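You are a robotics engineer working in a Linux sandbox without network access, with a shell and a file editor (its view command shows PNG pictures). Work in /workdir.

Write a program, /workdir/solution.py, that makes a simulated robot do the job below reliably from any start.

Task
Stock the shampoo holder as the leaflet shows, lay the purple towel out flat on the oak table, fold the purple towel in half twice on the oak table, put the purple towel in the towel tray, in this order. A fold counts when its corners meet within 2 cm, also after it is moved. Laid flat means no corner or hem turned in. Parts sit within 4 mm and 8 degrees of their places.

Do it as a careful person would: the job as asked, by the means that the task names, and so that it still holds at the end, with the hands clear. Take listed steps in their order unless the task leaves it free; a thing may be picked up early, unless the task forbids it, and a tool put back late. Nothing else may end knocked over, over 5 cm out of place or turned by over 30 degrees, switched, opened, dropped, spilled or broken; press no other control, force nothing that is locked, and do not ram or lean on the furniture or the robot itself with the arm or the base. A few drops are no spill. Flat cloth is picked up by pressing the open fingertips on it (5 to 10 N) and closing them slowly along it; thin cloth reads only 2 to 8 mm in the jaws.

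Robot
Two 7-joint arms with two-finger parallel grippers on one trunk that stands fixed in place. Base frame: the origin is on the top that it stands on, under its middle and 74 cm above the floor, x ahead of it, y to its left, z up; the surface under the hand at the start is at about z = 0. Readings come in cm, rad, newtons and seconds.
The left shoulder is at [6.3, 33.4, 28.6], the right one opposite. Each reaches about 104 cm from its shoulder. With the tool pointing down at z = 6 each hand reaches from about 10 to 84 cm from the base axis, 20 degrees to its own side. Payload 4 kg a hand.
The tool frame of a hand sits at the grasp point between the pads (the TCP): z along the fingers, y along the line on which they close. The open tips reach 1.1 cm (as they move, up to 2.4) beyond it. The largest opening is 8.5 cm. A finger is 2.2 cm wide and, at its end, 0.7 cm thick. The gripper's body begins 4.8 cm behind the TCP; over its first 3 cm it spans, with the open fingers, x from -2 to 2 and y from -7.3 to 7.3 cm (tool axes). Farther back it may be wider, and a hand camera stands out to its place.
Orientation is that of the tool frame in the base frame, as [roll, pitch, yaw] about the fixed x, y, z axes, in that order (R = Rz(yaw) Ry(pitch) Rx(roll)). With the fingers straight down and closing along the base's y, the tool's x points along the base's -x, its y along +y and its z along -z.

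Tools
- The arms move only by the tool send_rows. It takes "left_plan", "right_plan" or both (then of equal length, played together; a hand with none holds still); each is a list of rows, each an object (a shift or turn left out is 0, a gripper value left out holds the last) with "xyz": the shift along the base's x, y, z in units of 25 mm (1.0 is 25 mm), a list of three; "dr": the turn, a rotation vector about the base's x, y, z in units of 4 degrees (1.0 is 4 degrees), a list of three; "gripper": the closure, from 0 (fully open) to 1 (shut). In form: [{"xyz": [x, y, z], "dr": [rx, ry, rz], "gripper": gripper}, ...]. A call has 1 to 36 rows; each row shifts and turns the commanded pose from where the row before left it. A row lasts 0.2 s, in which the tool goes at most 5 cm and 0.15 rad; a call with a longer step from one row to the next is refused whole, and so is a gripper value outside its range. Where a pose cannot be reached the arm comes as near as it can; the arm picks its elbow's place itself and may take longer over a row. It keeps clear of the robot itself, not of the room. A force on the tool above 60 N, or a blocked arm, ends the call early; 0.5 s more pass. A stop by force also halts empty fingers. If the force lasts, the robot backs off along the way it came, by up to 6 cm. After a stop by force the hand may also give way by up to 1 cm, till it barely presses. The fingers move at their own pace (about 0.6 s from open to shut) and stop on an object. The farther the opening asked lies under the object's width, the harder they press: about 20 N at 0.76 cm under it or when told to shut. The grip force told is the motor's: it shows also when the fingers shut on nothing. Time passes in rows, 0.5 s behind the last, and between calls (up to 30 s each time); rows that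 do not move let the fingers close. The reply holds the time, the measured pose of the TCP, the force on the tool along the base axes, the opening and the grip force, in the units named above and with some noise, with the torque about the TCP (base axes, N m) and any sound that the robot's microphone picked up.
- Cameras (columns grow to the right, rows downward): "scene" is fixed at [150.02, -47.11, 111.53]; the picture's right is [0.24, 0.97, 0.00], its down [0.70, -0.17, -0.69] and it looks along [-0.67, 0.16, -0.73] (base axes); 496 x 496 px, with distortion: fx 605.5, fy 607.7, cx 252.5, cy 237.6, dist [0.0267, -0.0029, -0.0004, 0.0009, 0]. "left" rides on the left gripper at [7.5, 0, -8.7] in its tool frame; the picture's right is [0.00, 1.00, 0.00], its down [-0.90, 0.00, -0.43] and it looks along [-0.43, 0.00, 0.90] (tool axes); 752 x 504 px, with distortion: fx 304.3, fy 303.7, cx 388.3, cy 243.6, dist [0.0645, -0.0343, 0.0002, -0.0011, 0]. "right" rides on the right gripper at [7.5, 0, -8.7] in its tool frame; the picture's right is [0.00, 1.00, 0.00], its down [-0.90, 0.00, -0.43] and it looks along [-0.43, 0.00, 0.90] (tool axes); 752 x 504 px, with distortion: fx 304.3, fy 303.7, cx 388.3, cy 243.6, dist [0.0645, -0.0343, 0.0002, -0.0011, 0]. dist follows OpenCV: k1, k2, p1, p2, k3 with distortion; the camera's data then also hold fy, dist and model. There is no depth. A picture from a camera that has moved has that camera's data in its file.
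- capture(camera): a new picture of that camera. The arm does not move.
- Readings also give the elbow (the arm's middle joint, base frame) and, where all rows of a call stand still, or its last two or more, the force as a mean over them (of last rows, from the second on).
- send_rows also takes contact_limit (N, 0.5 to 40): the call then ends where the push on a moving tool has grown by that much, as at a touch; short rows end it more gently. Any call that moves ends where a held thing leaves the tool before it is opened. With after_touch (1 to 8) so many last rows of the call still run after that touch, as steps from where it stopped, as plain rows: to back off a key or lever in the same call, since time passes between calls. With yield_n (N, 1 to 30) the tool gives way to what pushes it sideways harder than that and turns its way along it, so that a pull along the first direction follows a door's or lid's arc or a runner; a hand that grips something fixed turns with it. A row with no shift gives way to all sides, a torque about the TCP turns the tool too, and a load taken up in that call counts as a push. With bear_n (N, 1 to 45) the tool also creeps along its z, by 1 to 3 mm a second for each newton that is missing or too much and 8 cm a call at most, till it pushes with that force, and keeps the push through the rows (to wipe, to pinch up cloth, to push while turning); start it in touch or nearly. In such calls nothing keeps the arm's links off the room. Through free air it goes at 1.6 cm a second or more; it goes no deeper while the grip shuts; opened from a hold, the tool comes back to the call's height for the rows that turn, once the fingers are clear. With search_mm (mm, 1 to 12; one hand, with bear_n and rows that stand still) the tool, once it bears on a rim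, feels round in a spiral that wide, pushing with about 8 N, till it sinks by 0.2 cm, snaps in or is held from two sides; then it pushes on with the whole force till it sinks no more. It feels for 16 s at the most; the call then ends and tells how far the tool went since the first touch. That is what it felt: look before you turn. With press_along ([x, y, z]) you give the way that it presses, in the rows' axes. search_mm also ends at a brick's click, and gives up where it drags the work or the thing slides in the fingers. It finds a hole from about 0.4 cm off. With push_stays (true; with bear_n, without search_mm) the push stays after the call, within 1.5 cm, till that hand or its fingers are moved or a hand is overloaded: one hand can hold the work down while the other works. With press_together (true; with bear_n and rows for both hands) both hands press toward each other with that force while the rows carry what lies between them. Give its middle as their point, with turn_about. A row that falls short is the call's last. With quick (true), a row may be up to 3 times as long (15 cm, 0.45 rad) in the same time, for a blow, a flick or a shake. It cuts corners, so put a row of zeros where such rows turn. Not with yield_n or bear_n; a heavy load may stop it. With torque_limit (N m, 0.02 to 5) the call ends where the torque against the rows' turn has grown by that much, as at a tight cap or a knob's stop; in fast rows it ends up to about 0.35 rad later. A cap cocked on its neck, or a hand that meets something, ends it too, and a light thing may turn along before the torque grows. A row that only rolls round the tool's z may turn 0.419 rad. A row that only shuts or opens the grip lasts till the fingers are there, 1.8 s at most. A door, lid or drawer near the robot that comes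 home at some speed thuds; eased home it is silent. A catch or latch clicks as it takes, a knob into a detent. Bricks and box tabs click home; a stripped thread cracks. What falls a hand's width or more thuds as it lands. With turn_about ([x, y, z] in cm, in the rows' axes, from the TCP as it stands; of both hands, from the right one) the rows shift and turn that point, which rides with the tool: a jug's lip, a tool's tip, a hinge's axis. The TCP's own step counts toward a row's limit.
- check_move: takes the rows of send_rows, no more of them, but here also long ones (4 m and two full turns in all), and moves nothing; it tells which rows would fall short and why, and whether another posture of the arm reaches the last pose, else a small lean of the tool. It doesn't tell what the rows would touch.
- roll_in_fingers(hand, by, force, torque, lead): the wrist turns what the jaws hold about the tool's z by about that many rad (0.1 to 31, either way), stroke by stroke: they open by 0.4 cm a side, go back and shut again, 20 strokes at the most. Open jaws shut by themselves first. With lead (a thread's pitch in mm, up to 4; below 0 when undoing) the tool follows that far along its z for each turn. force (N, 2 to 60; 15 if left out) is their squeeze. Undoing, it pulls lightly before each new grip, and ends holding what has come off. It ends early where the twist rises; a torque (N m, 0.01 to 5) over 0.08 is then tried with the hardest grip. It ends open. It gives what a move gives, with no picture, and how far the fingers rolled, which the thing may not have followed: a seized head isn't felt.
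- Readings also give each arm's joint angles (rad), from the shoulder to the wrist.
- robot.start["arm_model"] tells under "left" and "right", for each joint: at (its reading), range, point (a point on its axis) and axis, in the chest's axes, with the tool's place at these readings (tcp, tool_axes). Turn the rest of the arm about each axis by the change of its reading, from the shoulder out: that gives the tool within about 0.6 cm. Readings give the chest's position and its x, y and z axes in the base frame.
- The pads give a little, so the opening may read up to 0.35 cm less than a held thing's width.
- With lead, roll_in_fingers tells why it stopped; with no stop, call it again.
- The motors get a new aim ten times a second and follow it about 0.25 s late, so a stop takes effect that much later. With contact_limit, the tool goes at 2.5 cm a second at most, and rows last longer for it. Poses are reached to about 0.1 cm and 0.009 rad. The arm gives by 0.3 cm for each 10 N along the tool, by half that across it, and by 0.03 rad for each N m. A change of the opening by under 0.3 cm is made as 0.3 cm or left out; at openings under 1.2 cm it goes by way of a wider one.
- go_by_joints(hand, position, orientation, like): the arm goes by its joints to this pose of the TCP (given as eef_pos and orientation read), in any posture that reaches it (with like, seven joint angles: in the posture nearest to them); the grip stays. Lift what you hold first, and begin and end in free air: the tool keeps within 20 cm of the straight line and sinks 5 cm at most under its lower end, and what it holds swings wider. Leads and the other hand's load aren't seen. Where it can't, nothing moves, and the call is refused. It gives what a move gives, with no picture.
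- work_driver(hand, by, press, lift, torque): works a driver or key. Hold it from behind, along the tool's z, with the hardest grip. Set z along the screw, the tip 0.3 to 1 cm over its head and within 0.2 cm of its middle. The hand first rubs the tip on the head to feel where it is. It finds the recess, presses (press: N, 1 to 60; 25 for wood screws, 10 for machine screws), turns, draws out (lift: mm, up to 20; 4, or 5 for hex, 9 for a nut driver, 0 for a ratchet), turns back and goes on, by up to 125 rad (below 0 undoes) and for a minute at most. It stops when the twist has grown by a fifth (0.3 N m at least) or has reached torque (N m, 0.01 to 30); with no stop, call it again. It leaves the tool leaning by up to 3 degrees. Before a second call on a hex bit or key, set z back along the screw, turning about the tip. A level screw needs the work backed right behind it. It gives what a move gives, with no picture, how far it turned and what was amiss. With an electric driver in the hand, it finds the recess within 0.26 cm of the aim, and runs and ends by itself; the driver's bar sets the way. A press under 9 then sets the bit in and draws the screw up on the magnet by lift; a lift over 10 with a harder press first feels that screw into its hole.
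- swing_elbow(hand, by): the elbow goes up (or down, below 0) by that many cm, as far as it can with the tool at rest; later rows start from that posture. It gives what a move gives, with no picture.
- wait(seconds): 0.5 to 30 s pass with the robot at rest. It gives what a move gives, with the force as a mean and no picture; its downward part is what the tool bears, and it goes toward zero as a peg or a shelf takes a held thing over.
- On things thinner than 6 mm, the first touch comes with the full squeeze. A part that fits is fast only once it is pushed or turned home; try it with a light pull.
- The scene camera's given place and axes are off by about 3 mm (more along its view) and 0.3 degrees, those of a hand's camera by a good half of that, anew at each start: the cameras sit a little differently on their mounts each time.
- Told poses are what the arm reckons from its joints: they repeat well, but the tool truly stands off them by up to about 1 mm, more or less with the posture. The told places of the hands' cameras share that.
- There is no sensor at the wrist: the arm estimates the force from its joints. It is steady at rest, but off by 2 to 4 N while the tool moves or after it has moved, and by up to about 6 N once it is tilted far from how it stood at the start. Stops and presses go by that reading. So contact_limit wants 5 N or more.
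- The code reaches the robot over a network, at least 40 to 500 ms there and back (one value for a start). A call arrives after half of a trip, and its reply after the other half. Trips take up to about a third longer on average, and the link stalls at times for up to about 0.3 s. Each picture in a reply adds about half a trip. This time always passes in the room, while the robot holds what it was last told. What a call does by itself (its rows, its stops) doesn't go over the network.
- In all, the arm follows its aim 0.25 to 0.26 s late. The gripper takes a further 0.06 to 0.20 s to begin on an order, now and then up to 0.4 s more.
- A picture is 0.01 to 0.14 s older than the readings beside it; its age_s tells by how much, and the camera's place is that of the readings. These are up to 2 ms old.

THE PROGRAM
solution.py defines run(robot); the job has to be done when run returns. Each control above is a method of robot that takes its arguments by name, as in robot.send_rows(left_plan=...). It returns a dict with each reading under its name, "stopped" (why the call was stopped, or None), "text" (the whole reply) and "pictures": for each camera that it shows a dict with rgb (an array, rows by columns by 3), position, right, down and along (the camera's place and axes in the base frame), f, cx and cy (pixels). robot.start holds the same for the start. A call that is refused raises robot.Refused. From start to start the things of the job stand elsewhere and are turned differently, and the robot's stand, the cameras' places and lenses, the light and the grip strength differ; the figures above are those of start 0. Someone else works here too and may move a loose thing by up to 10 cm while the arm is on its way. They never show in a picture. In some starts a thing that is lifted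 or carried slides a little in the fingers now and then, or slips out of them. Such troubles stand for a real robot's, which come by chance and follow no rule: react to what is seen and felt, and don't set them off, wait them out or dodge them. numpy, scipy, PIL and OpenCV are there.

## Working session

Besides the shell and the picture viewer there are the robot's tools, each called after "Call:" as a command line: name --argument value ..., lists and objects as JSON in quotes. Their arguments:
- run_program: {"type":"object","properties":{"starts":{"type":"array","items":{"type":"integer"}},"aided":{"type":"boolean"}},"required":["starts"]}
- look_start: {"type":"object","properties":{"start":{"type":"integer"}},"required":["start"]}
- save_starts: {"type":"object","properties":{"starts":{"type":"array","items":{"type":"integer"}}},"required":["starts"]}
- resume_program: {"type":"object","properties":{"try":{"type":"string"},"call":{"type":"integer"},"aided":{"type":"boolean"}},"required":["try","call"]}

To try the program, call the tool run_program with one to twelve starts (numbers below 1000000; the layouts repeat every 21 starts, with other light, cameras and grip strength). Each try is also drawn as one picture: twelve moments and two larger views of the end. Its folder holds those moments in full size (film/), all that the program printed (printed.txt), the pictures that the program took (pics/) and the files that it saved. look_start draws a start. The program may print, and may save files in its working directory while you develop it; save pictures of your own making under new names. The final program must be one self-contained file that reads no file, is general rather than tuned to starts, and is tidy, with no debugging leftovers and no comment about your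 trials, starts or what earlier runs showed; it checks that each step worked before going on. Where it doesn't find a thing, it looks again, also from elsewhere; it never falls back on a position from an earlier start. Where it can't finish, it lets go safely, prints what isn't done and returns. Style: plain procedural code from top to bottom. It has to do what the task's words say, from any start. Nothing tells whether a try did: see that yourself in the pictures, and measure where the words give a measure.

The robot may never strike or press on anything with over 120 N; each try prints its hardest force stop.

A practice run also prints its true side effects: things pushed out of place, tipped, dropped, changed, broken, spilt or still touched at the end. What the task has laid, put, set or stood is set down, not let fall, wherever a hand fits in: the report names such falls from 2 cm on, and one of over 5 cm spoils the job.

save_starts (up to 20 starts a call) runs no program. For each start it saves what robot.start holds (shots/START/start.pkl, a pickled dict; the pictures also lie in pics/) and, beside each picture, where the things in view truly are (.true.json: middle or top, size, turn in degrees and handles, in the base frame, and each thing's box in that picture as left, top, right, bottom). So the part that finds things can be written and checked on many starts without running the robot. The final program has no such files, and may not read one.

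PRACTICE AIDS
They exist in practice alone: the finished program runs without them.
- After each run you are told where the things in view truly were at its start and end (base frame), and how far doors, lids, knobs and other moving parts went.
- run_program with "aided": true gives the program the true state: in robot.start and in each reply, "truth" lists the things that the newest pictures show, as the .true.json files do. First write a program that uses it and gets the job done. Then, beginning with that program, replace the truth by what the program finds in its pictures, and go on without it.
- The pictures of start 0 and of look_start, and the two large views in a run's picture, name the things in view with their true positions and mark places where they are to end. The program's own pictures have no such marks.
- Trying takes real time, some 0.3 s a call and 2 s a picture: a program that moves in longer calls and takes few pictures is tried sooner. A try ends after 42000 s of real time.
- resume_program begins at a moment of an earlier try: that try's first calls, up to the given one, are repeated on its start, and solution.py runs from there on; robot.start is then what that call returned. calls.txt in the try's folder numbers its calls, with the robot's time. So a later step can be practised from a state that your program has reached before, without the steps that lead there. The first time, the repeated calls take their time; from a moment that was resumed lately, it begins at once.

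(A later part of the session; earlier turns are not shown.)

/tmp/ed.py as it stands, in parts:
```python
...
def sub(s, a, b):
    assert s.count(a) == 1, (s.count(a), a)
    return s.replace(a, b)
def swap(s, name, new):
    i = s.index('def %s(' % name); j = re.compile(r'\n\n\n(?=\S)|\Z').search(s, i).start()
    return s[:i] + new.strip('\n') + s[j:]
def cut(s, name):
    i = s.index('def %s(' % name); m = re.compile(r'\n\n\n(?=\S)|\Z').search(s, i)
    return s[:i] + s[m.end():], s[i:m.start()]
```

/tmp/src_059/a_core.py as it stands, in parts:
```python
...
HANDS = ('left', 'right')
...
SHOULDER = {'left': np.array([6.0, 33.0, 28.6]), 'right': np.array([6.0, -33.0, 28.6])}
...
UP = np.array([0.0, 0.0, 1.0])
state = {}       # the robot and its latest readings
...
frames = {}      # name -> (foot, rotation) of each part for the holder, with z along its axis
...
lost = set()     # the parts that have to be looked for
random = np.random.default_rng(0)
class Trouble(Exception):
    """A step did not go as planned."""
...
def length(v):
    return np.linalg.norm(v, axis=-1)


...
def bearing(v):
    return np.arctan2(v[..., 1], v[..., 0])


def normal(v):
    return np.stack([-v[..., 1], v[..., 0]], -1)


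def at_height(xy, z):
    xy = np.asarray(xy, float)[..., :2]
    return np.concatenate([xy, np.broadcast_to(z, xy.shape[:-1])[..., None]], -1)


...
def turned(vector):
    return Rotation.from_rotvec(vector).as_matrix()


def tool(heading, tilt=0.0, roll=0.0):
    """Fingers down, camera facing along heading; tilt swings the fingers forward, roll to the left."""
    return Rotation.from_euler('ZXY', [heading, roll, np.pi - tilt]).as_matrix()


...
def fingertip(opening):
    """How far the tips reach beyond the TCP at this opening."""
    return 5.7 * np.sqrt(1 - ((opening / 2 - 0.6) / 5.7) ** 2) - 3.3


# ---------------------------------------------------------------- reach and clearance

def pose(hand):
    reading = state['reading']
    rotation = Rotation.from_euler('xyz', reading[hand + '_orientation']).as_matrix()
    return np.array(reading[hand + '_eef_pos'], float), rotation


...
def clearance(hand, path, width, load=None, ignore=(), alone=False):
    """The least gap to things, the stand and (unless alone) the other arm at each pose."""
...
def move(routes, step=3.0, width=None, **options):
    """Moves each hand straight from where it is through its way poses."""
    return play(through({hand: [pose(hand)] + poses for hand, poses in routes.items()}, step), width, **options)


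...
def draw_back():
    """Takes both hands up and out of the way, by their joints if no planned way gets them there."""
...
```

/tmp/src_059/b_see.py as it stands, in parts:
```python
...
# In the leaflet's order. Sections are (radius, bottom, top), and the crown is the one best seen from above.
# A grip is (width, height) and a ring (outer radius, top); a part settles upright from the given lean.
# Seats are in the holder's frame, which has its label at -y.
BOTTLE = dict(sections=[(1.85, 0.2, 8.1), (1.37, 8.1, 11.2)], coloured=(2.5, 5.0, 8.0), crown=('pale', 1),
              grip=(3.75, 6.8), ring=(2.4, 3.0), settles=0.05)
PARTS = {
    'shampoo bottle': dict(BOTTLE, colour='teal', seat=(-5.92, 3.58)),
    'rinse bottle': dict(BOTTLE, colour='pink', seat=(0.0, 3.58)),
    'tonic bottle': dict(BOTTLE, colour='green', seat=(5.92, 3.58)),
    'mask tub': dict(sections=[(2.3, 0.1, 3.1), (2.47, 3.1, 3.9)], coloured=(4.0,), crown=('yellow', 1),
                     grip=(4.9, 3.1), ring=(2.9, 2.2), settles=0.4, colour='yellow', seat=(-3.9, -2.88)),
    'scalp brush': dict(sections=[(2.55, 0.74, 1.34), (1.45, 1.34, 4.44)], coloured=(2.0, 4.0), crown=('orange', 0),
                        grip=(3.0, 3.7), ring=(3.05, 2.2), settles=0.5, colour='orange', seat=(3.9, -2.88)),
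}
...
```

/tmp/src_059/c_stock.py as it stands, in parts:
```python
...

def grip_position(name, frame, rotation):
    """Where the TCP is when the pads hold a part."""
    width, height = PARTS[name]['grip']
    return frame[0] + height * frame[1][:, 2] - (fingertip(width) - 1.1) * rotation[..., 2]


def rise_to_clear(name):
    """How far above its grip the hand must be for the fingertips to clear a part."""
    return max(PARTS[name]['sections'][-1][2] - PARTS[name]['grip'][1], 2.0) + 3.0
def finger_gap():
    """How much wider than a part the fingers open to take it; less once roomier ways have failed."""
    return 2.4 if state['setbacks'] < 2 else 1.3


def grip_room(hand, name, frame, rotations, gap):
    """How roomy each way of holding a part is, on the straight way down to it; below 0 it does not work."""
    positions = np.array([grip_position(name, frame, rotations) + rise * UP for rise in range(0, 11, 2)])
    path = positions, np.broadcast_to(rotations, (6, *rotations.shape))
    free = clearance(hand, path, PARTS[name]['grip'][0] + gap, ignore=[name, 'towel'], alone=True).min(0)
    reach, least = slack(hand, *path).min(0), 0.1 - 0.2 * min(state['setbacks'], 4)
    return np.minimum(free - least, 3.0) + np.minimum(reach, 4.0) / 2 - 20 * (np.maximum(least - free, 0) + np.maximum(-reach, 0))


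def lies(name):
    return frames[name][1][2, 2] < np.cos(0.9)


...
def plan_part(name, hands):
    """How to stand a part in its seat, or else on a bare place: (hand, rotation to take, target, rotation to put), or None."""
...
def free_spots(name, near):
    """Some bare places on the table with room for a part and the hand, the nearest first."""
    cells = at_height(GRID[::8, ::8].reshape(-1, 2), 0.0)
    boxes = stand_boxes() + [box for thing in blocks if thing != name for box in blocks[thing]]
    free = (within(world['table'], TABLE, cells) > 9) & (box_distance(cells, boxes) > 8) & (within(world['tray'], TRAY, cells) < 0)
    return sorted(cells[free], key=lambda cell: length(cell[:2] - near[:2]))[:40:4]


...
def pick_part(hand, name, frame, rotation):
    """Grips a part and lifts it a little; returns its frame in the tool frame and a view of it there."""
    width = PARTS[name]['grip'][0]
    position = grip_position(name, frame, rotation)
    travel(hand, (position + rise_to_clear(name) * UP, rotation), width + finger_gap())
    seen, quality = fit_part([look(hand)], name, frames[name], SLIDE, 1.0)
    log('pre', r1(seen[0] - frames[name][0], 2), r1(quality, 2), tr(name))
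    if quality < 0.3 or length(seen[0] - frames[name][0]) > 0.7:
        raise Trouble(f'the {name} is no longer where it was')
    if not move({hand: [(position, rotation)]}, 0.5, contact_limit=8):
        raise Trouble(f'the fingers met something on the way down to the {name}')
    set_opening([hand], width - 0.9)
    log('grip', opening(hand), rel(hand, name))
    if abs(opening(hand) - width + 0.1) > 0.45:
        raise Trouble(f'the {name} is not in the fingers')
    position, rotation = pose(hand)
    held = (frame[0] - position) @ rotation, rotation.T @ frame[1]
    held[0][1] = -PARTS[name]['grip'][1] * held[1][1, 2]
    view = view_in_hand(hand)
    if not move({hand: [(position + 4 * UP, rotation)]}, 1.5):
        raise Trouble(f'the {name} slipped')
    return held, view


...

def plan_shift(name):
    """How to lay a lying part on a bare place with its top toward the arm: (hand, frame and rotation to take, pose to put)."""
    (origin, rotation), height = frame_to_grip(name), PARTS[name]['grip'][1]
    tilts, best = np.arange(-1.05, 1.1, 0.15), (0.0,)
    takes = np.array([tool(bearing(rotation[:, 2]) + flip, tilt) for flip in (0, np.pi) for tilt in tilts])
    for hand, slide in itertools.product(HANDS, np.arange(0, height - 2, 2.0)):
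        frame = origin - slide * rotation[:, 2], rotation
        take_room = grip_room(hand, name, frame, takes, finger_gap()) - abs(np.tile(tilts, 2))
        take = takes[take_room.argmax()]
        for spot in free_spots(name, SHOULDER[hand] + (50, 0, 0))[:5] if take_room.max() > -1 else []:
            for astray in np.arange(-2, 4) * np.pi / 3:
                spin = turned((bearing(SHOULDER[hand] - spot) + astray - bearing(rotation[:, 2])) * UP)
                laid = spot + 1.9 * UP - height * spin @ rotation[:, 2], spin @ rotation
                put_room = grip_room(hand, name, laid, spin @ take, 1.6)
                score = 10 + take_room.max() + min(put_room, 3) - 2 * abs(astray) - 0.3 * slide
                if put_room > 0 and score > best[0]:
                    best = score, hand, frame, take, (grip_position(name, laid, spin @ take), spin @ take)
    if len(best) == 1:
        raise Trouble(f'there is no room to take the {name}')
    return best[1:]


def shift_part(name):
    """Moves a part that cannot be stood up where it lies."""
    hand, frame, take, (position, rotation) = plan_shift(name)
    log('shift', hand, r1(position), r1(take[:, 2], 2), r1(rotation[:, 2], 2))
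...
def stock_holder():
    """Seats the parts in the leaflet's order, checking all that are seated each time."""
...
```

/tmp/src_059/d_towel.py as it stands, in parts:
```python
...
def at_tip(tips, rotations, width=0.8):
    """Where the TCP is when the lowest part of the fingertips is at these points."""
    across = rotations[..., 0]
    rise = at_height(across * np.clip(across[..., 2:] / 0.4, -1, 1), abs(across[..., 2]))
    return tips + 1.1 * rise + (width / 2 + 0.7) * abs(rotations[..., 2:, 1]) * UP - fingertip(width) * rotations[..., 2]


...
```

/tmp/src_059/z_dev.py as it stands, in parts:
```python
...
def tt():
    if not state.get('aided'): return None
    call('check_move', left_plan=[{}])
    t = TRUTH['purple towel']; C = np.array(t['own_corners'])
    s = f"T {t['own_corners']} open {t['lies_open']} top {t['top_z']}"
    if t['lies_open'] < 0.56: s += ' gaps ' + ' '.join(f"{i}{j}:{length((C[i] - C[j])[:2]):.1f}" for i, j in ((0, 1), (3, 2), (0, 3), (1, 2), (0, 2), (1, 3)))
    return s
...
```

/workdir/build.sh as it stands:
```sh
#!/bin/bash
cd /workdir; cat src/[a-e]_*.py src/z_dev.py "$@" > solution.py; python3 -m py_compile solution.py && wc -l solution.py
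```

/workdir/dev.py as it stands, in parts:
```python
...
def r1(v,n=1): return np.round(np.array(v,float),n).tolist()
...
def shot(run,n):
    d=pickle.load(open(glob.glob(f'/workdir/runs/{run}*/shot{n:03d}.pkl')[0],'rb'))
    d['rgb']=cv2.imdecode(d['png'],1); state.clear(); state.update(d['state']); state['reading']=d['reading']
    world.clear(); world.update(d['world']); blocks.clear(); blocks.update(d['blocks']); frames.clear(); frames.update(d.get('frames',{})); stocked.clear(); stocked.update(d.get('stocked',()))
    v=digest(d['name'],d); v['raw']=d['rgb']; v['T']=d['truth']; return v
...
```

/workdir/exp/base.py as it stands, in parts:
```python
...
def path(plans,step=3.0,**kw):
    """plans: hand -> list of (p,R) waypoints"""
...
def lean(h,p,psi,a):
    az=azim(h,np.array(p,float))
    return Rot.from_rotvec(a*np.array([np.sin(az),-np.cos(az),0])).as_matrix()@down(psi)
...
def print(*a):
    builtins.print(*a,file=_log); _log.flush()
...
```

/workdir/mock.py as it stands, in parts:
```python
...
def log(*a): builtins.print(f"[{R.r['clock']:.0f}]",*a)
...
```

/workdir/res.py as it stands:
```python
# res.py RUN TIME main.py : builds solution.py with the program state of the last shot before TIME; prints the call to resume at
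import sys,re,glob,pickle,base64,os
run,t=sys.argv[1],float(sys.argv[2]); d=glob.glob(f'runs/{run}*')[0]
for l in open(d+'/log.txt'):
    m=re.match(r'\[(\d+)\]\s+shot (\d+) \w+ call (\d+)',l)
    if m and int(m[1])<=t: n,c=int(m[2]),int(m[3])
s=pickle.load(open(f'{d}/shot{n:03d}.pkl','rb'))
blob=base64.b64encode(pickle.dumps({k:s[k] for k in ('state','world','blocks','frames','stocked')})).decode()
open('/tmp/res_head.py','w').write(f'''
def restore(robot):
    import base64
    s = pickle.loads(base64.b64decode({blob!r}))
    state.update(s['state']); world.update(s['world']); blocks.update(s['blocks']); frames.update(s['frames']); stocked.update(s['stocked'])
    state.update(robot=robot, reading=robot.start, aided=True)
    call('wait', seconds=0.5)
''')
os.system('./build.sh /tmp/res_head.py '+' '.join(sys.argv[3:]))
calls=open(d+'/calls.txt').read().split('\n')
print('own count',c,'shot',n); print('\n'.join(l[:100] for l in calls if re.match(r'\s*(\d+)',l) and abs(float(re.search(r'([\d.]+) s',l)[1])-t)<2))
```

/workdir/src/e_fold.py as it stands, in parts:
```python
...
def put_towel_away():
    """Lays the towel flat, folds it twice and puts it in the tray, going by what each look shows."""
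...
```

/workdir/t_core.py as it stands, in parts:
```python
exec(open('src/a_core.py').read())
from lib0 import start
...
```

View /workdir/v/m.png

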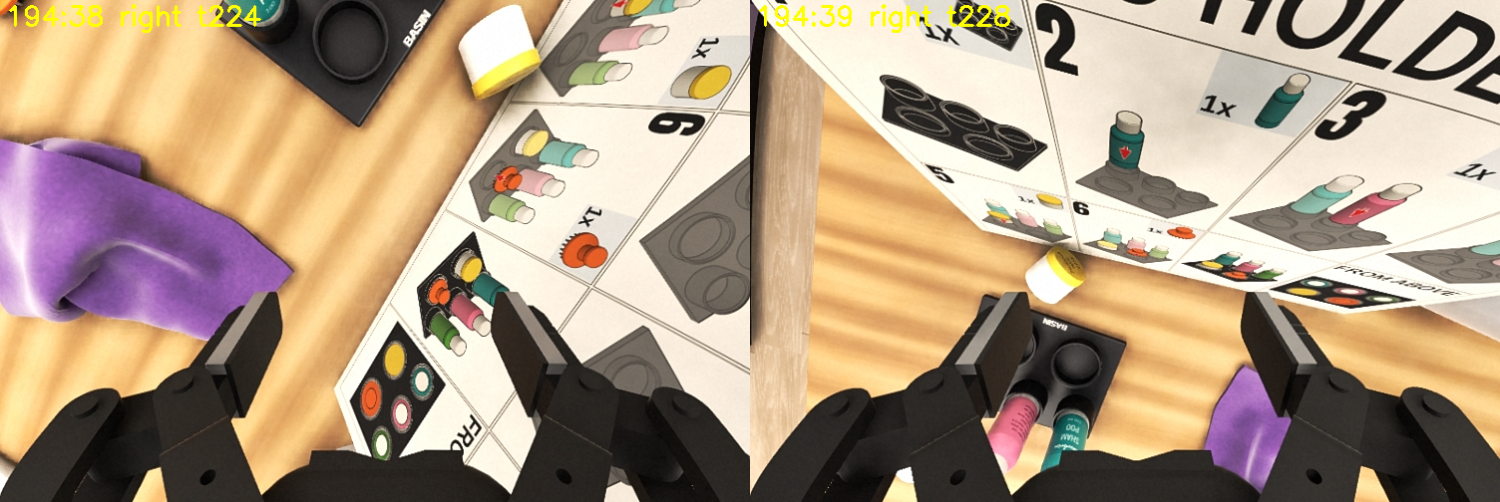

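```bash
cd /workdir; cat t_ly.py; cat worlds.py; grep -n "def note_part" -A22 src/b_see.py; grep -n "^def note(" -A28 src/b_see.py
```

```text
import dev
from dev import *
dev.log=lambda *a:None
W=pickle.load(open('worlds.pkl','rb')); rng=np.random.default_rng(int(sys.argv[1])); import collections; R=collections.Counter(); names=list(PARTS); T=[]
def settle(name,xy,az,z0=0):
    lean=1.95 if name=='scalp brush' else 1.57 if 'bottle' in name else rng.choice([1.53,3.1])
    rot=turned(az*UP)@turned((0,lean,0)); low=min(e*rot[2,2]-r*length(rot[:2,2]) for r,*es in PARTS[name]['sections'] for e in es)
    return at_height(xy-rot[:2,2]*PARTS[name]['sections'][-1][2]/2,z0-low),rot
for k in sorted(W):
  for rep in range(2):
    world.clear(); world.update(W[k]['world']); blocks.clear(); blocks.update(W[k]['blocks']); state.clear(); state['reading']=W[k]['reading']; state['setbacks']=4
    i=rng.integers(5); name=names[i]; home=np.array(blocks[name][0][:2]) if name in blocks else world['holder'][:2]
    stocked.clear(); stocked.update(names[:i]); note('holder',world['holder']); blocks.pop(name,None)
    for _ in range(200):
        xy=home+rng.uniform(0,1)*(world['holder'][:2]-home)+rng.normal(0,7,2); f=settle(name,xy,rng.uniform(0,6.28))
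        pts=np.array([f[0]+h*f[1][:,2] for h in np.linspace(1,PARTS[name]['sections'][-1][2]-1,4)])
        if (box_distance(at_height(pts,0.3),[b for n in blocks for b in blocks[n]])>2.0).all() and within(world['table'],TABLE,pts).min()>2: break
    res='fail3'; t=time.time()
    for step in range(3):
        note_part(name,f)
        if plan_part(name,HANDS): res=f'ok{step}'; break
        try: hand,frame,take,(pos,rot)=plan_shift(name)
        except Trouble: res=f'noshift{step}'; break
        p0=grip_position(name,frame,take); S=rot@take.T; f=(at_height(pos+S@(f[0]-p0),f[0][2]),S@f[1])
    T.append(time.time()-t); R[name.split()[-1],res]+=1
    if not res.startswith('ok'): print(k,name,res,r1(xy),r1(f[1][:,2],2),flush=True)
print(sorted(R.items()),r1(np.percentile(T,[50,100])))
import glob,pickle,re,os
W={}
for d in sorted(glob.glob('runs/0[12]*')+glob.glob('runs/03[0-3]*')):
    s=int(d.split('start')[1]); fs=sorted(glob.glob(d+'/shot*.pkl'))
    if not fs: continue
    x=pickle.load(open(fs[-1],'rb'))
    if 'tray' not in x['world'] or 'blocks' not in x: continue
    n=len(x.get('stocked',())); k=s%21
    if k not in W or n>=W[k]['n']: W[k]=dict(n=n,run=d,world=x['world'],blocks=x['blocks'],reading=x['reading'])
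pickle.dump(W,open('worlds.pkl','wb'))
import numpy as np
for k in sorted(W): print(k,W[k]['n'],W[k]['run'][5:],{a:np.round(W[k]['world'][a],1).tolist() for a in ('tray','leaflet','holder')})
254:def note_part(name, frame):
255-    frames[name] = frame
256-    origin, axis = frame[0], frame[1][:, 2]
257-    sine = length(axis[:2])
258-    blocks[name] = [(*(origin + (bottom + top) / 2 * axis)[:2], bearing(axis), sine * (top - bottom) / 2, 0, radius + 0.1,
259-                     origin[2] + max(bottom * axis[2], top * axis[2]) + sine * radius + 0.3)
260-                    for radius, bottom, top in PARTS[name]['sections']]
261-
262-
263-def seat(name):
264-    return placed(world['holder'], PARTS[name]['seat'])
265-
266-
267-def upright(place, height=0.0):
268-    return at_height(place, height), np.eye(3)
269-
270-
271-def leaflet_card():
272-    x, foot, (back, top) = LEAFLET[0] / 2, LEAFLET[1] / 2, LEAFLET_TOP
273-    return np.array([(x, foot, 0), (-x, foot, 0), (-x, back, top), (x, back, top)])
274-
275-
276-def bare_and_covered(views):
233:def note(name, place):
234-    """Records where a thing stands and the room that it takes."""
235-    place = world[name] = np.array(place, float)
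236-
237-    def box(centre, size, top):
238-        return (*placed(place, centre), place[2], size[0] / 2, size[1] / 2, 0, top)
239-
240-    if name == 'holder':
241-        blocks[name] = [box((0, 0), HOLDER, PLATE)] + [(*seat(part), 0, 0, 0, *PARTS[part]['ring']) for part in PARTS]
242-        for part in stocked:
243-            note_part(part, upright(seat(part), PLATE))
244-    elif name == 'tray':
245-        rims = [box((side * (TRAY[0] / 2 - 0.3), 0), (0.6, TRAY[1]), 2.2) for side in (-1, 1)]
246-        blocks[name] = rims + [box((0, side * (TRAY[1] / 2 - 0.3)), (TRAY[0], 0.6), 2.2) for side in (-1, 1)]
247-    elif name == 'leaflet':
248-        fronts = np.linspace(LEAFLET[1] / 2, LEAFLET_TOP[0], 9)[:-1]
249-        tops = np.linspace(0, LEAFLET_TOP[1], 9)[1:]
250-        blocks[name] = [box((0, (front - 6.0) / 2), (LEAFLET[0], front + 6.0), top) for front, top in zip(fronts, tops)]
251-        blocks[name].append(box((0, 0), LEAFLET, 2.0))
252-
253-
254-def note_part(name, frame):
255-    frames[name] = frame
256-    origin, axis = frame[0], frame[1][:, 2]
257-    sine = length(axis[:2])
258-    blocks[name] = [(*(origin + (bottom + top) / 2 * axis)[:2], bearing(axis), sine * (top - bottom) / 2, 0, radius + 0.1,
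259-                     origin[2] + max(bottom * axis[2], top * axis[2]) + sine * radius + 0.3)
260-                    for radius, bottom, top in PARTS[name]['sections']]
261-
```

```bash
cd /workdir; python3 - <<'EOF'
import sys; sys.path.insert(0,'/tmp')
from ed import *
s=open('src/c_stock.py').read()
s=swap(s,'grip_position','''
def grip_position(name, frame, rotation):
    """Where the TCP is when the pads hold a part, with the fingertips off the table."""
    width, height = PARTS[name]['grip']
    position = frame[0] + height * frame[1][:, 2] - (fingertip(width) - 1.1) * rotation[..., 2]
    lowest = np.max([at_tip(0.15 * UP, rotation, width + gap)[..., 2] for gap in (0, finger_gap())], 0)
    return at_height(position, np.maximum(position[..., 2], lowest))
''')
s=sub(s,"0.1 - 0.2 * min(state['setbacks'], 4)","0.1 - 0.2 * min(state['setbacks'], 7)")
s=swap(s,'plan_shift','''
def plan_shift(name):
    """How to lay a lying part on a bare place with its top toward the arm: (hand, frame and rotation to take, pose to put)."""
    (origin, rotation), height, best = frames[name], PARTS[name]['grip'][1], (0.0,)
    axis = rotation[:, 2]
    leans = np.array(list(itertools.product((0, np.pi), np.arange(-1.05, 1.1, 0.15), np.arange(-2, 3) * 0.25)))
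    takes = np.array([tool(bearing(axis) + flip, tilt, roll) for flip, tilt, roll in leans])
    for hand, slide in itertools.product(HANDS, np.linspace(0, PARTS[name]['leeway'], 3)):
        frame = origin - slide * axis, rotation
        take_room = grip_room(hand, name, frame, takes, finger_gap())
        take_room = np.where(take_room > 0, take_room - abs(leans) @ (0, 1, 4), -np.inf)
        take = takes[take_room.argmax()]
        for spot in free_spots(name, SHOULDER[hand] + (50, 0, 0))[:5] if np.isfinite(take_room.max()) else []:
            for astray in np.arange(-2, 4) * np.pi / 3:
                spin = turned((bearing(SHOULDER[hand] - spot) + astray - bearing(axis)) * UP)
                laid = spot + 1.9 * UP - height * spin @ axis, spin @ rotation
                put_room = grip_room(hand, name, laid, spin @ take, 1.6)
                score = 10 + take_room.max() + min(put_room, 3) - 2 * abs(astray) - 0.3 * slide
                score += random.normal(0, min(state['setbacks'], 4) / 4)
                if put_room > 0 and score > best[0]:
                    best = score, hand, frame, take, (grip_position(name, laid, spin @ take), spin @ take)
    if len(best) == 1:
        raise Trouble(f'there is no room to take the {name}')
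    return best[1:]
''')
s=sub(s,"""    if not move({hand: [(position, rotation)]}, 0.5, contact_limit=8):
""","""    arrived = move({hand: [(position, rotation)]}, 0.5, contact_limit=8)
    if not arrived and length(pose(hand)[0] - position) > 1.0 * lies(name):
""")
open('src/c_stock.py','w').write(s)
s=open('src/b_see.py').read()
s=sub(s,"# A grip is (width, height) and a ring (outer radius, top); a part settles upright from the given lean.","# A grip is (width, height), and may be lower by the leeway. A ring is (outer radius, top).\n# A part settles upright from the given lean.")
s=sub(s,"# A part settles upright from the given lean.\n# Seats are","# A part settles upright from the given lean. Seats are")
s=sub(s,"grip=(3.75, 6.8),","grip=(3.75, 6.8), leeway=4.0,")
s=sub(s,"grip=(4.9, 3.1),","grip=(4.9, 3.1), leeway=1.9,")
s=sub(s,"grip=(3.0, 3.7),","grip=(3.0, 3.7), leeway=0.8,")
open('src/b_see.py','w').write(s)
s=open('src/d_towel.py').read(); s,f=cut(s,'at_tip'); open('src/d_towel.py','w').write(s)
s=open('src/a_core.py').read()
s=sub(s,"\n\n\n# ---------------------------------------------------------------- reach and clearance","\n\n\n"+f+"\n\n\n# ---------------------------------------------------------------- reach and clearance")
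open('src/a_core.py','w').write(s)
EOF
cat > t_194.py <<'EOF'
from dev import *
v=shot('059_start194',41); name='mask tub'
for sb in (1,2,3,4,6):
    state['setbacks']=sb; t=time.time()
    print(sb, plan_part(name,HANDS) is not None)
    try:
        hand,frame,take,put=plan_shift(name); P=grip_position(name,frame,take)
        print(hand,r1(frames[name][0]-frame[0]),r1(take.T,2),r1(P),r1(put[0]),r1(clearance(hand,(P,take),4.9+finger_gap(),ignore=[name,'towel'],alone=True),2),time.time()-t)
    except Trouble as e: print(e)
EOF
python3 t_194.py; timeout 500 python3 t_ly.py 1 & timeout 500 python3 t_ly.py 2; wait
```

```text
no plan mask tub
1 False
right [0.0, 0.0, 0.0] [[0.98, 0.17, -0.14], [0.2, -0.95, 0.25], [-0.1, -0.27, -0.96]] [42.0, -54.8, 3.8] [62.1, -31.8, 3.1] -0.04 0.387615442276001
no plan mask tub
2 False
right [-1.8, -0.4, 0.4] [[0.98, 0.21, -0.0], [0.21, -0.98, 0.0], [-0.0, -0.0, -1.0]] [43.7, -54.6, 3.5] [70.0, -40.0, 2.9] -0.04 0.3560917377471924
no plan mask tub
3 False
right [-1.8, -0.4, 0.4] [[0.98, 0.21, -0.0], [0.21, -0.98, 0.0], [-0.0, -0.0, -1.0]] [43.7, -54.6, 3.5] [62.0, -32.0, 2.9] -0.04 0.36711955070495605
no plan mask tub
4 False
right [-1.8, -0.4, 0.4] [[0.98, 0.21, -0.0], [0.21, -0.98, 0.0], [-0.0, -0.0, -1.0]] [43.7, -54.6, 3.5] [66.0, -28.0, 2.9] -0.04 0.36893177032470703
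plan mask tub right 6.9 [54.0, -68.0, 0.0] [-0.36, -0.08, -0.93] [-0.49, -0.85, -0.22]
6 True
right [-1.8, -0.4, 0.4] [[0.98, 0.21, -0.0], [0.21, -0.98, 0.0], [-0.0, -0.0, -1.0]] [43.7, -54.6, 3.5] [74.0, -36.0, 2.9] -0.04 0.4062206745147705
[(('bottle', 'ok0'), 23), (('bottle', 'ok1'), 1), (('brush', 'ok0'), 8), (('tub', 'ok0'), 7), (('tub', 'ok1'), 2), (('tub', 'ok2'), 1)] [0.1, 1.0]
[(('bottle', 'ok0'), 25), (('bottle', 'ok1'), 2), (('brush', 'ok0'), 8), (('brush', 'ok1'), 2), (('tub', 'ok0'), 3), (('tub', 'ok1'), 2)] [0.1, 0.9]
```

```bash
cd /workdir; cat > exp/u4.py <<'EOF'

def run(robot):
    restore(robot)
    lost.add('mask tub')
    stock_holder()
    draw_back()
EOF
python3 res.py 059_start194 229 exp/u4.py; python3 mock.py 19 14 2>&1 | grep -E 'Trace|Error|OVER|STAGE|Stopped|END' | head -20
```

```text
2242 solution.py
own count 127 shot 39
126 227.6 s send_rows
127 227.8 s capture
128 229.7 s send_rows
129 229.9 s capture
[841] STAGE 0
[869] STAGE 0
[917] STAGE 1
[945]    OVER [-10.2, -11.5] wanted [-0.25, 0.25] cuts [0.0, 0.0] None
[957] STAGE 2
[979] STAGE 3
[1017] STAGE 0
[1064] STAGE 1
[1093]    OVER [-10.5, -11.3] wanted [-0.38, 0.38] cuts [0.0, 0.0] None
[1105] STAGE 2
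[1127] STAGE 3
[1178] STAGE 4
[1196] STAGE 4
[805] STAGE 0
[833] STAGE 0
[876] STAGE 1
[904]    OVER [-10.0, -11.5] wanted [-0.25, 0.25] cuts [0.0, 0.0] None
[913] STAGE 2
[935] STAGE 3
[986] STAGE 0
```

```bash
cd /workdir; python3 res.py 059_start194 230 exp/u4.py | head -3
```

```text
2242 solution.py
own count 129 shot 40
128 229.7 s send_rows
```

Call:
resume_program --try "059_start194" --call 129 --aided true

```text
start 194: the program ran to its end; ended at 408 s after 109 calls; force stops 0; side effects: none; picture: runs/064_start194/film.png
truly, at the start (base frame, cm): shampoo holder middle [52.4, -45.7, 1.5], turned -53.0 degrees; small shampoo bottle middle [55.8, -24.9, 5.8], turned 27.0 degrees; small rinse bottle middle [48.6, -19.8, 5.8], turned -9.0 degrees; scalp tonic bottle middle [67.2, -37.4, 5.8], turned -55.0 degrees; small mask tub middle [72.4, -47.6, 2.1], turned -179.0 degrees; scalp brush middle [59.9, -17.5, 2.4], turned -56.0 degrees; purple towel middle [38.2, -17.8, 2.2], its own corners [[39.0, -14.9, 0.3], [48.2, -14.0, 1.9], [47.4, -15.5, 5.0], [30.4, -33.6, 0.8]], 30% lying open; oak table top [28.8, -22.1, 0.0], turned 135.0 degrees; towel tray top [15.9, 16.6, 0.5], turned 135.0 degrees; shampoo holder leaflet middle [26.0, -55.1, 13.3], turned 136.0 degrees; towel tray middle [15.9, 16.6, 1.1], turned 135.0 degrees
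truly, at the end (base frame, cm): shampoo holder middle [52.0, -45.4, 1.5], turned -51.0 degrees; small shampoo bottle middle [51.1, -38.3, 6.6], turned -48.0 degrees; small rinse bottle middle [54.8, -43.2, 6.6], turned 51.0 degrees; scalp tonic bottle middle [58.7, -47.8, 6.6], turned 36.0 degrees; small mask tub middle [47.4, -44.2, 2.9], turned 105.0 degrees; scalp brush middle [52.5, -50.5, 3.2], turned -70.0 degrees; purple towel middle [38.2, -17.8, 2.2], its own corners [[39.0, -14.9, 0.3], [48.2, -14.0, 1.9], [47.4, -15.5, 5.0], [30.4, -33.6, 0.8]], 30% lying open; oak table top [28.8, -22.1, 0.0], turned 135.0 degrees; towel tray top [15.9, 16.6, 0.5], turned 135.0 degrees; shampoo holder leaflet middle [26.0, -55.2, 13.3], turned 136.0 degrees
```

```bash
cd /workdir; grep -v -e shot -e check runs/064_start194/log.txt | cut -c1-220 | head -70
```

```text
[241] search mask tub 0.95 [41.5, -54.6, 4.3] [45.01, -54.37, 2.29] [-0.98, -0.18, 0.12] centre [43.1, -54.7, 2.5] [[43.0, -54.6, 2.4], ('tilt', 88), ('foot_top_z', [-0.8, 5.7])]
[241] no plan mask tub
[247] holder [52.1, -45.5, -0.89] 0.75 [52.0, -45.4, 1.5] -51.0
[247] no plan mask tub
[247] shift right [66.0, -27.5, 3.6] [0.09, -0.47, -0.88] [0.04, -0.48, -0.88]
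[253] pre [0.29, 0.15, 0.0] 0.8 [[43.0, -54.6, 2.4], ('tilt', 88), ('foot_top_z', [-0.8, 5.7])]
[258] grip 4.88 ([0.23, -0.01, 1.4], [[43.2, -54.9, 2.4], ('tilt', 87), ('foot_top_z', [-0.9, 5.7])])
[271]    > 153 stopped in row 17 (right hand): the force on the tool changed by as much as was asked; the commanded pose now lies on the row's line, as far along as the tool got
[284] search mask tub 0.92 [64.9, -29.0, 4.4] [68.26, -28.99, 2.22] [-0.97, -0.14, 0.21] centre [66.4, -29.3, 2.6] [[66.3, -29.2, 2.4], ('tilt', 88), ('foot_top_z', [-1.1, 5.9])]
[284] plan mask tub right 12.3 [66.0, -28.0, 0.0] [0.2, 0.03, -0.98] [0.0, 0.68, -0.73]
[291] holder [52.15, -45.51, -0.89] 0.73 [52.0, -45.4, 1.5] -51.0
[291] plan mask tub right 10.1 [66.0, -28.0, 0.0] [0.2, 0.03, -0.98] [0.0, 0.68, -0.73]
[295] pre [0.38, -0.0, 0.0] 0.75 [[66.3, -29.2, 2.4], ('tilt', 88), ('foot_top_z', [-1.1, 5.9])]
[300] grip 4.84 ([1.01, 0.07, 1.68], [[66.4, -29.4, 2.4], ('tilt', 88), ('foot_top_z', [-1.1, 5.9])])
[307] slide [0.26, -0.26, -0.1] [-1.08, -1.3]
[307] hover ([1.03, 0.05, 1.81], [[66.0, -28.3, 6.9], ('tilt', 33), ('foot_top_z', [3.3, 10.6])]) [0.78, 0.0, 1.82] [66.0, -28.0, 0.0] [47.31, -44.18]
[313]    > 180 stopped in row 15 (right hand): the force on the tool changed by as much as was asked; the commanded pose now lies on the row's line, as far along as the tool got
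[313] down [66.03, -27.98, 1.05] [-0.7, -1.8, -0.1] ([0.95, 0.03, 1.67], [[66.0, -28.2, 3.0], ('tilt', 33), ('foot_top_z', [-0.7, 6.6])])
[316] left [[66.0, -30.3, 2.1], ('tilt', 0), ('foot_top_z', [0.0, 4.2])] [47.31, -44.18]
[330] search mask tub 1.07 [66.1, -30.3, 3.7] [66.3, -30.42, 0.03] [-0.06, 0.01, 1.0] centre [66.2, -30.4, 2.0] [[66.0, -30.3, 2.1], ('tilt', 0), ('foot_top_z', [0.0, 4.2])]
[330] plan mask tub right 12.3 [47.5, -44.3, 0.8] [-0.0, -0.0, -1.0] [-0.0, -0.0, -1.0]
[337] holder [52.18, -45.53, -0.89] 0.72 [52.0, -45.4, 1.5] -51.0
[340] nadir [66.17, -30.44, 0.0] 1.0 [[66.0, -30.3, 2.1], ('tilt', 0), ('foot_top_z', [0.0, 4.2])]
[340] plan mask tub right 11.3 [47.5, -44.3, 0.8] [0.0, 0.3, -0.96] [0.15, 0.26, -0.96]
[343] pre [-0.16, 0.03, 0.0] 0.5 [[66.0, -30.3, 2.1], ('tilt', 0), ('foot_top_z', [0.0, 4.2])]
[348] grip 4.8 ([0.2, 0.07, 2.14], [[66.1, -30.3, 2.1], ('tilt', 0), ('foot_top_z', [0.0, 4.2])])
[357] slide [-0.04, -0.03, -0.0] [-1.71, -1.77]
[357] hover ([0.17, 0.08, 2.21], [[47.5, -44.1, 7.1], ('tilt', 0), ('foot_top_z', [5.0, 9.3])]) [0.38, -0.0, 2.24] [47.49, -44.3, 0.8] [47.31, -44.18]
[362]    > 210 stopped in row 12 (right hand): the force on the tool changed by as much as was asked; the commanded pose now lies on the row's line, as far along as the tool got
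[362] down [47.42, -44.35, 1.74] [-0.4, -0.3, -0.2] ([0.16, 0.0, 2.09], [[47.5, -44.2, 3.9], ('tilt', 0), ('foot_top_z', [1.8, 6.0])])
[365]    > 212 the right tool went since the first touch: [-0.11, 0.04, -0.96]
[365]    > 212 stopped in row 3 (right hand): it sank and bears again, or is held from two sides; the commanded pose is now the measured one
[365] SEARCH [47.32, -44.3, 0.77] [-1.3, -0.4, 0.9] ([0.21, -0.02, 2.1], [[47.4, -44.2, 2.9], ('tilt', 0), ('foot_top_z', [0.8, 5.0])])
[368] left [[47.4, -44.2, 2.9], ('tilt', 0), ('foot_top_z', [0.8, 5.0])] [47.31, -44.18]
[368] plan scalp brush right 11.3 [52.4, -50.4, 0.8] [-0.0, -0.0, -1.0] [-0.0, -0.0, -1.0]
[372] holder [52.12, -45.51, -0.89] 0.73 [52.0, -45.4, 1.5] -51.0
[375] nadir [59.99, -17.73, 0.0] 0.75 [[59.9, -17.5, 2.4], ('tilt', 0), ('foot_top_z', [0.0, 4.7])]
[375] plan scalp brush right 11.3 [52.3, -50.3, 0.8] [-0.0, -0.0, -1.0] [-0.0, -0.0, -1.0]
[380] pre [-0.05, 0.11, 0.0] 0.95 [[59.9, -17.5, 2.4], ('tilt', 0), ('foot_top_z', [0.0, 4.7])]
[385] grip 2.97 ([-0.13, 0.03, 2.57], [[60.1, -17.7, 2.4], ('tilt', 0), ('foot_top_z', [0.0, 4.7])])
[394] slide [0.04, -0.2, 0.01] [-1.31, -1.41]
[394] hover ([-0.16, -0.11, 2.52], [[52.5, -50.4, 7.4], ('tilt', 4), ('foot_top_z', [4.9, 10.0])]) [-0.03, -0.0, 2.75] [52.33, -50.35, 0.8] [52.22, -50.24]
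[400]    > 232 stopped in row 16 (right hand): the force on the tool changed by as much as was asked; the commanded pose now lies on the row's line, as far along as the tool got
[400] down [52.31, -50.39, 0.87] [-1.1, -0.3, 0.4] ([-0.19, -0.1, 2.54], [[52.5, -50.4, 3.3], ('tilt', 4), ('foot_top_z', [0.8, 5.9])])
[402] left [[52.5, -50.5, 3.2], ('tilt', 1), ('foot_top_z', [0.8, 5.6])] [52.22, -50.24]
[404] holder [52.11, -45.57, -0.89] 0.74 [52.0, -45.4, 1.5] -51.0
```

```bash
cd /workdir; cat exp/r4.py; cat mock.py | head -80
```

```text
LIMIT = 1450
class Timeout(BaseException): pass
_obs = observe_towel
def observe_towel(*a):
    if state['reading']['clock'] > LIMIT and (not a or a[0] < 1.0) or state['reading']['clock'] > LIMIT + 100: raise Timeout()
    return _obs(*a)
_run1 = run
def run(robot):
    try:
        _run1(robot)
        while state['reading']['clock'] < LIMIT - 300:
            log('AGAIN'); put_towel_away(); log('END', tt())
    except Timeout: log('TIMEOUT')
    except Exception: log(traceback.format_exc())
# offline smoke test of the towel pipeline with a kinematic mock robot
import sys,glob,pickle,os,time,traceback
os.makedirs('/tmp/mock',exist_ok=True)
src=''.join(open('/workdir/src/'+f).read() for f in sorted(os.listdir('/workdir/src')) if f.endswith('.py'))
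W=pickle.load(open('/workdir/worlds.pkl','rb'))
S=pickle.load(open(sorted(glob.glob('/workdir/runs/054_start13/shot*.pkl'))[0],'rb'))
os.chdir('/tmp/mock'); os.system('rm -f *'); exec(src.replace('range(160)','range(18)'))
def log(*a): builtins.print(f"[{R.r['clock']:.0f}]",*a)
class Mock:
    class Refused(Exception): pass
    def __init__(s,reading): s.r={k:v for k,v in reading.items() if k not in('pictures','truth')}; s.r['stopped']=None; s.r['text']=''; s.towel=None; s.thick=0.5
    def reply(s):
        for h in HANDS:
            P=np.array(s.r[h+'_eef_pos']); Rm=Rotation.from_euler('xyz',s.r[h+'_orientation']).as_matrix(); s.r[h+'_elbow']=posture(h,P,Rm)[0].tolist(); s.r[h+'_joint angles']=[0]*7
        return dict(s.r)
    def send_rows(s,**k):
        for h in HANDS:
            for row in k.get(h+'_plan',[]):
                assert length(np.array(row.get('xyz',[0,0,0])))<=2.0001 and length(np.array(row.get('dr',[0,0,0])))*np.radians(4)<=0.1501,row
                s.r[h+'_eef_pos']=(np.array(s.r[h+'_eef_pos'])+2.5*np.array(row.get('xyz',[0,0,0]))).tolist()
                s.r[h+'_orientation']=(Rotation.from_rotvec(np.array(row.get('dr',[0,0,0]))*4,degrees=True)*Rotation.from_euler('xyz',s.r[h+'_orientation'])).as_euler('xyz').tolist()
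                if 'gripper' in row: s.r[h+'_width']=max(8.5*(1-row['gripper']),1.8)
        s.r['clock']+=0.7+0.2*max(len(k.get(h+'_plan',[])) for h in HANDS)
        return s.reply()
    def check_move(s,**k): return {}
    def swing_elbow(s,**k): return s.reply()
    def go_by_joints(s,hand,position,orientation,like): s.r[hand+'_eef_pos']=position; s.r[hand+'_orientation']=orientation; return s.reply()
    def capture(s,camera):
        pic={k:S[k] for k in ('f','fy','cx','cy','dist')}
        P,Rm=pose(camera if camera in HANDS else 'left'); A=LENS@Rm.T; A=unit(A)
        pic.update(position=P+Rm@CAMERA,right=A[0],down=A[1],along=A[2]); v=dict(pic,axes=A)
        u,w=np.meshgrid(np.arange(752),np.arange(504)); xy=cv2.undistortPoints(np.stack([u,w],-1).reshape(-1,1,2).astype(float),np.array([[pic['f'],0,pic['cx']],[0,pic['fy'],pic['cy']],[0,0,1]]),np.array(pic['dist'],float)).reshape(504,752,2)
        rays=np.concatenate([xy,np.ones((504,752,1))],-1)@A; hit=lambda z: pic['position']+rays*((z-pic['position'][2])/np.minimum(rays[...,2:],-1e-3))
        im=np.zeros((504,752,3),np.uint8); im[:]=(190,150,100)
        im[within(world['tray'],TRAY,hit(2.2))>0]=(200,200,200)
        if not any(opening(h)<2 and pose(h)[0][2]>4 for h in HANDS): im[within(s.towel[0],s.towel[1],hit(s.thick))>0]=(110,70,150)
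        pic['rgb']=im; s.r['clock']+=0.3
        return {'pictures':{camera:pic},'text':''}
for k in map(int,sys.argv[1:]):
    state.clear(); world.clear(); world.update(W[k]['world']); blocks.clear(); blocks.update(W[k]['blocks']); R=Mock(W[k]['reading']); state.update(robot=R,reading=R.reply(),setbacks=0)
    stocked.update(PARTS); note('holder',world['holder']); R.towel=(world['towel'].copy(),(20,15))
    def wrapf(name,after):
        f=globals().setdefault('_o'+name,globals()[name])
        def g(*a): r=f(*a); after(); return r
        globals()[name]=g
    def st(place,size,t): R.towel=(np.array(place),size); R.thick=t
    wrapf('lay_by_one',lambda: st(world['spread'],(40,17),0.4)); wrapf('lay_by_two',lambda: st(world['spread'],TOWEL,0.4))
    wrapf('fold_once',lambda: st(world['spread']+np.r_[6.5*state['ways'][1],0],(43.5,13),0.9))
    wrapf('fold_again',lambda: length(world['towel'][:2]-R.towel[0][:2])>5 and st(world['towel'],FOLDED,1.4)); wrapf('carry_to_tray',lambda: st(world['towel'],FOLDED,1.9)); wrapf('tug_into_tray',lambda: st(world['towel'],FOLDED,1.9))
    gaps=[1.9,1.0,2.2,1.2,1,1,1,1]; _f=globals().setdefault('_ofit',fit_slabs)
    def fit_slabs(p,n=4):
        g=np.zeros((n+2,9)); 
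        if os.environ.get('FIT'): _f(p)
        g[3,0]=-gaps.pop(0)/1.2; return g,np.full(4,50.)
    t0=time.time()
    try: put_towel_away(); draw_back(); log('OK',k,time.time()-t0)
    except Exception: log(traceback.format_exc())
```

```bash
cd /workdir; awk -F'[][]' '$2>=430 && $2<=810' runs/059_start196/log.txt | grep -E -B1 '\] towel' | cut -c1-200 | head -30;  awk -F'[][]' '$2>=430 && $2<=810' runs/059_start196/log.txt | grep -E 'pinch|hang|taut|laid' | cut -c1-230 | head -30
```

```text
[438]    shot 52 left call 219
[438] towel [30.91, -7.97, 0.7] [43.43, 26.48] area 0.894 2 T [[42.7, -9.7, 1.7], [39.5, 15.0, 0.9], [6.0, -11.7, 0.3], [23.0, -32.0, 0.8]] open 0.89 top 2.4
--
[498]    shot 55 right call 245
[498] towel [31.81, -7.37, 0.7] [38.53, 26.91] area 0.865 1 T [[32.0, 8.6, 0.3], [51.2, -7.8, 0.3], [25.6, -29.9, 0.3], [8.7, -9.8, 1.3]] open 0.85 top 2.3
--
[567]    shot 59 left call 275
[567] towel [30.63, -8.24, 0.68] [39.37, 26.63] area 0.865 2 T [[48.6, -8.9, 3.6], [34.8, 11.1, 2.0], [7.1, -10.4, 0.3], [24.2, -31.0, 0.3]] open 0.86 top 4.1
--
[650]    shot 63 left call 309
[650] towel [31.56, -6.63, 0.71] [40.1, 26.81] area 0.889 2 T [[34.7, 13.5, 0.3], [51.7, -0.4, 0.6], [25.0, -29.7, 0.3], [7.8, -9.6, 1.2]] open 0.89 top 2.6
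--
[728]    shot 67 left call 342
[728] towel [32.28, -6.98, 0.69] [43.63, 26.64] area 0.988 2 T [[56.1, -4.7, 1.1], [41.2, 16.3, 0.3], [7.2, -10.4, 0.3], [23.9, -31.2, 0.3]] open 0.99 top 1.9
--
[808]    shot 71 left call 376
[808] towel [30.7, -9.01, 0.67] [43.67, 26.8] area 0.995 2 T [[39.2, 14.7, 0.4], [55.8, -5.7, 0.3], [21.3, -32.7, 0.3], [5.5, -12.1, 1.5]] open 1.0 top 1.5
[452] pinch left [48.8, -9.0] [-0.69, 0.73] tilt -0.0 shift -0.3 1.0
[467] pinch right [24.4, -30.6] [-0.64, 0.77] tilt -0.4 shift -0.35 1.0
[478]    hang [[-2.4, 1.1, 1.7], [-1.0, -0.1, -0.1]] T [[49.0, -9.7, 30.2], [49.7, -9.5, 4.2], [27.9, -32.8, 5.8], [28.5, -31.1, 28.8]] open 0.16 top 30.8 gaps 01:0.7 32:1.8 03:29.6 12:31.9 02:31.3 13:30.3
[480]    > 238 stopped in row 6 (right hand): the force on the tool changed by as much as was asked; the commanded pose now lies on the row's line, as far along as the tool got
[480]    taut False 34.4 [[-3.5, -2.2, 0.9], [1.0, 1.2, 0.6]] T [[49.7, -9.0, 30.2], [51.7, -7.4, 4.2], [26.6, -30.7, 5.8], [27.6, -31.8, 28.7]] open 0.12 top 30.8 gaps 01:2.6 32:1.5 03:31.8 12:34.2 02:31.7 13:34.3
[486]    laid [0.59, 0.36] T [[33.1, 8.2, 2.4], [51.2, -7.7, 0.3], [25.6, -29.9, 0.3], [10.6, -12.3, 1.1]] open 0.77 top 2.9
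[504] pinch right [27.1, -28.4] [-0.61, 0.79] tilt -0.4 shift -0.15 1.0
[519] pinch left [53.7, -6.3] [-0.63, 0.78] tilt -0.0 shift 0.15 1.0
[530]    hang [[-1.3, 0.2, 0.9], [0.0, 0.7, 0.4]] T [[54.0, -14.8, 5.6], [54.4, -10.2, 28.5], [27.0, -32.4, 28.4], [25.8, -32.8, 6.6]] open 0.13 top 31.0 gaps 01:4.6 32:1.3 03:33.5 12:35.3 02:32.2 13:36.5
[532]    > 261 stopped in row 6 (left hand): the force on the tool changed by as much as was asked; the commanded pose now lies on the row's line, as far along as the tool got
[532]    taut False 36.6 [[-3.5, -1.2, 0.0], [0.9, -0.2, 0.5]] T [[53.4, -13.5, 5.6], [55.1, -9.7, 28.6], [26.1, -33.3, 28.4], [25.3, -32.1, 6.0]] open 0.11 top 30.8 gaps 01:4.2 32:1.4 03:33.7 12:37.4 02:33.7 13:37.3
[538]    laid [0.76, 0.59] T [[48.7, -9.0, 3.6], [38.7, 9.6, 1.0], [9.1, -13.8, 0.9], [24.3, -31.1, 0.3]] open 0.77 top 4.0
[582] pinch left [51.2, -5.4] [-0.99, 0.15] tilt -0.0 shift 0.25 1.0
[596] pinch right [25.5, -29.6] [-0.66, 0.75] tilt -0.4 shift -0.2 1.0
[612]    hang [[-2.9, -0.2, 0.4], [-1.7, 0.0, -0.2]] T [[51.0, -10.4, 31.7], [50.7, -4.8, 8.4], [27.0, -30.7, 5.5], [27.4, -32.2, 28.5]] open 0.14 top 32.2 gaps 01:5.6 32:1.6 03:32.1 12:35.1 02:31.4 13:36.0
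[614]    > 295 stopped in row 5 (right hand): the force on the tool changed by as much as was asked; the commanded pose now lies on the row's line, as far along as the tool got
[614]    taut False 35.9 [[-2.7, -2.7, 0.6], [1.0, 0.0, -0.1]] T [[51.2, -10.0, 31.7], [51.6, -4.1, 8.3], [27.0, -31.4, 5.9], [26.9, -32.7, 28.6]] open 0.1 top 32.2 gaps 01:5.9 32:1.3 03:33.3 12:36.7 02:32.3 13:37.8
[620]    laid [0.84, 0.59] T [[34.8, 9.2, 3.9], [51.8, -0.4, 0.6], [25.0, -29.7, 0.3], [9.8, -13.1, 1.0]] open 0.78 top 4.0
[663] pinch left [53.3, -4.0] [-0.69, 0.72] tilt -0.0 shift -0.3 1.0
[675] pinch right [26.5, -28.2] [-0.61, 0.79] tilt -0.4 shift -0.2 1.0
[686]    hang [[-1.6, -0.8, 0.3], [-0.1, 0.8, 0.5]] T [[55.4, -7.7, 5.0], [57.0, -8.8, 26.6], [26.6, -32.9, 28.5], [23.8, -30.6, 7.0]] open 0.17 top 30.8 gaps 01:1.9 32:3.6 03:39.0 12:38.8 02:38.3 13:39.7
[688]    > 327 stopped in row 7 (left hand): the force on the tool changed by as much as was asked; the commanded pose now lies on the row's line, as far along as the tool got
[688]    taut False 38.3 [[-3.1, -1.5, 1.2], [1.5, 0.6, -1.1]] T [[57.0, -8.3, 5.0], [57.9, -8.5, 26.6], [25.7, -33.6, 28.6], [25.0, -32.6, 6.1]] open 0.09 top 30.5 gaps 01:0.9 32:1.2 03:40.2 12:40.8 02:40.2 13:40.8
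[694]    laid [0.45, 0.56] T [[55.4, -4.2, 0.6], [42.1, 10.4, 1.4], [8.8, -14.2, 1.1], [24.1, -31.4, 0.3]] open 0.85 top 2.6
[741] pinch left [54.4, -5.3] [-0.42, 0.91] tilt -0.0 shift -0.4 1.0
[757] pinch right [25.2, -29.9] [-0.64, 0.77] tilt -0.4 shift -0.15 1.0
[768]    hang [[-2.5, 0.3, 1.0], [-0.7, 2.2, 1.5]] T [[55.4, -8.2, 31.1], [55.5, -5.3, 5.8], [24.9, -35.3, 6.4], [26.5, -32.9, 28.5]] open 0.21 top 31.1 gaps 01:2.9 32:2.9 03:38.0 12:42.9 02:40.8 13:40.0
[770]    taut True 41.5 [[-4.0, -1.0, 0.9], [1.6, -0.3, 0.4]] T [[57.3, -6.6, 31.1], [56.8, -6.0, 5.4], [23.8, -34.3, 5.8], [24.7, -34.4, 28.4]] open 0.09 top 31.1 gaps 01:0.8 32:0.9 03:42.8 12:43.5 02:43.5 13:42.9
[776]    laid [0.31, 0.45] T [[40.8, 12.6, 3.0], [55.8, -5.7, 0.3], [21.3, -32.7, 0.3], [7.6, -15.0, 1.2]] open 0.94 top 3.0
```

```bash
cd /workdir; sed -i "s/^    t0=time.time()/    overshoot=lambda h,a: random.normal(0.3,1)\n    t0=time.time()/" mock.py; python3 mock.py 19 14 2>&1 | grep -E 'Trace|Error|OVER|TROUBLE|Stopped|OK' | head -30
cat > exp/r6.py <<'EOF'

LIMIT = 1600
class Timeout(BaseException): pass
_obs = observe_towel
def observe_towel(*a):
    if state['reading']['clock'] > LIMIT and (not a or a[0] < 0.5) and not state.get('going') or state['reading']['clock'] > LIMIT + 200: raise Timeout()
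    state['going'] = False
    return _obs(*a)
_f1 = fold_once
def fold_once(outline):
    _f1(outline); state['going'] = True
_unfold = unfold
def unfold(outline):
    if state['reading']['clock'] > LIMIT - 150: raise Timeout()
    _unfold(outline)
_run1 = run
def run(robot):
    try:
        _run1(robot)
        for _ in range(4):
            log('AGAIN')
            with suppress(Trouble): unfold(observe_towel(1.9))
            put_towel_away(); log('END', tt())
    except Timeout: log('TIMEOUT')
    except Exception: log(traceback.format_exc())
    draw_back()
EOF
./build.sh exp/r6.py; cp -r src /tmp/src_065
```

```text
[944]    OVER [-1.6, -0.93] wanted [-0.25, 0.25] cuts [0.0, 0.0] None
[950]    OVER [1.09, 0.35] wanted [-0.25, 0.25] cuts [-1.35, -1.18] None
[955]    OVER [-2.33, 1.28] wanted [-0.25, 0.25] cuts [-0.01, -1.09] None
[961]    OVER [0.07, 0.19] wanted [-0.25, 0.25] cuts [-1.5, -0.05] None
[1108]    OVER [-0.79, -0.49] wanted [-0.38, 0.38] cuts [0.0, 0.0] None
[1113]    OVER [0.23, 1.0] wanted [-0.38, 0.38] cuts [-0.42, -0.86] None
[1230] STROKE [2.8, 0.0] 2.2 left [-0.4, 0.0] 4.5 [[1.0, -0.012], [-0.012, -1.0]] None
[1262] OK 19 29.1495099067688
[901]    OVER [0.89, 0.11] wanted [-0.25, 0.25] cuts [0.0, 0.0] None
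[905]    OVER [-0.76, 0.04] wanted [-0.25, 0.25] cuts [1.14, -0.14] None
[1077]    OVER [0.86, 1.99] wanted [-0.38, 0.38] cuts [0.0, 0.0] None
[1081]    OVER [0.02, 0.05] wanted [-0.38, 0.38] cuts [1.23, 1.61] None
[1262] STROKE [2.8, 0.0] 2.2 right [0.0, 0.0] 4.2 [[0.707, 0.707], [0.707, -0.707]] None
[1300] OK 14 32.089621782302856
2255 solution.py
```

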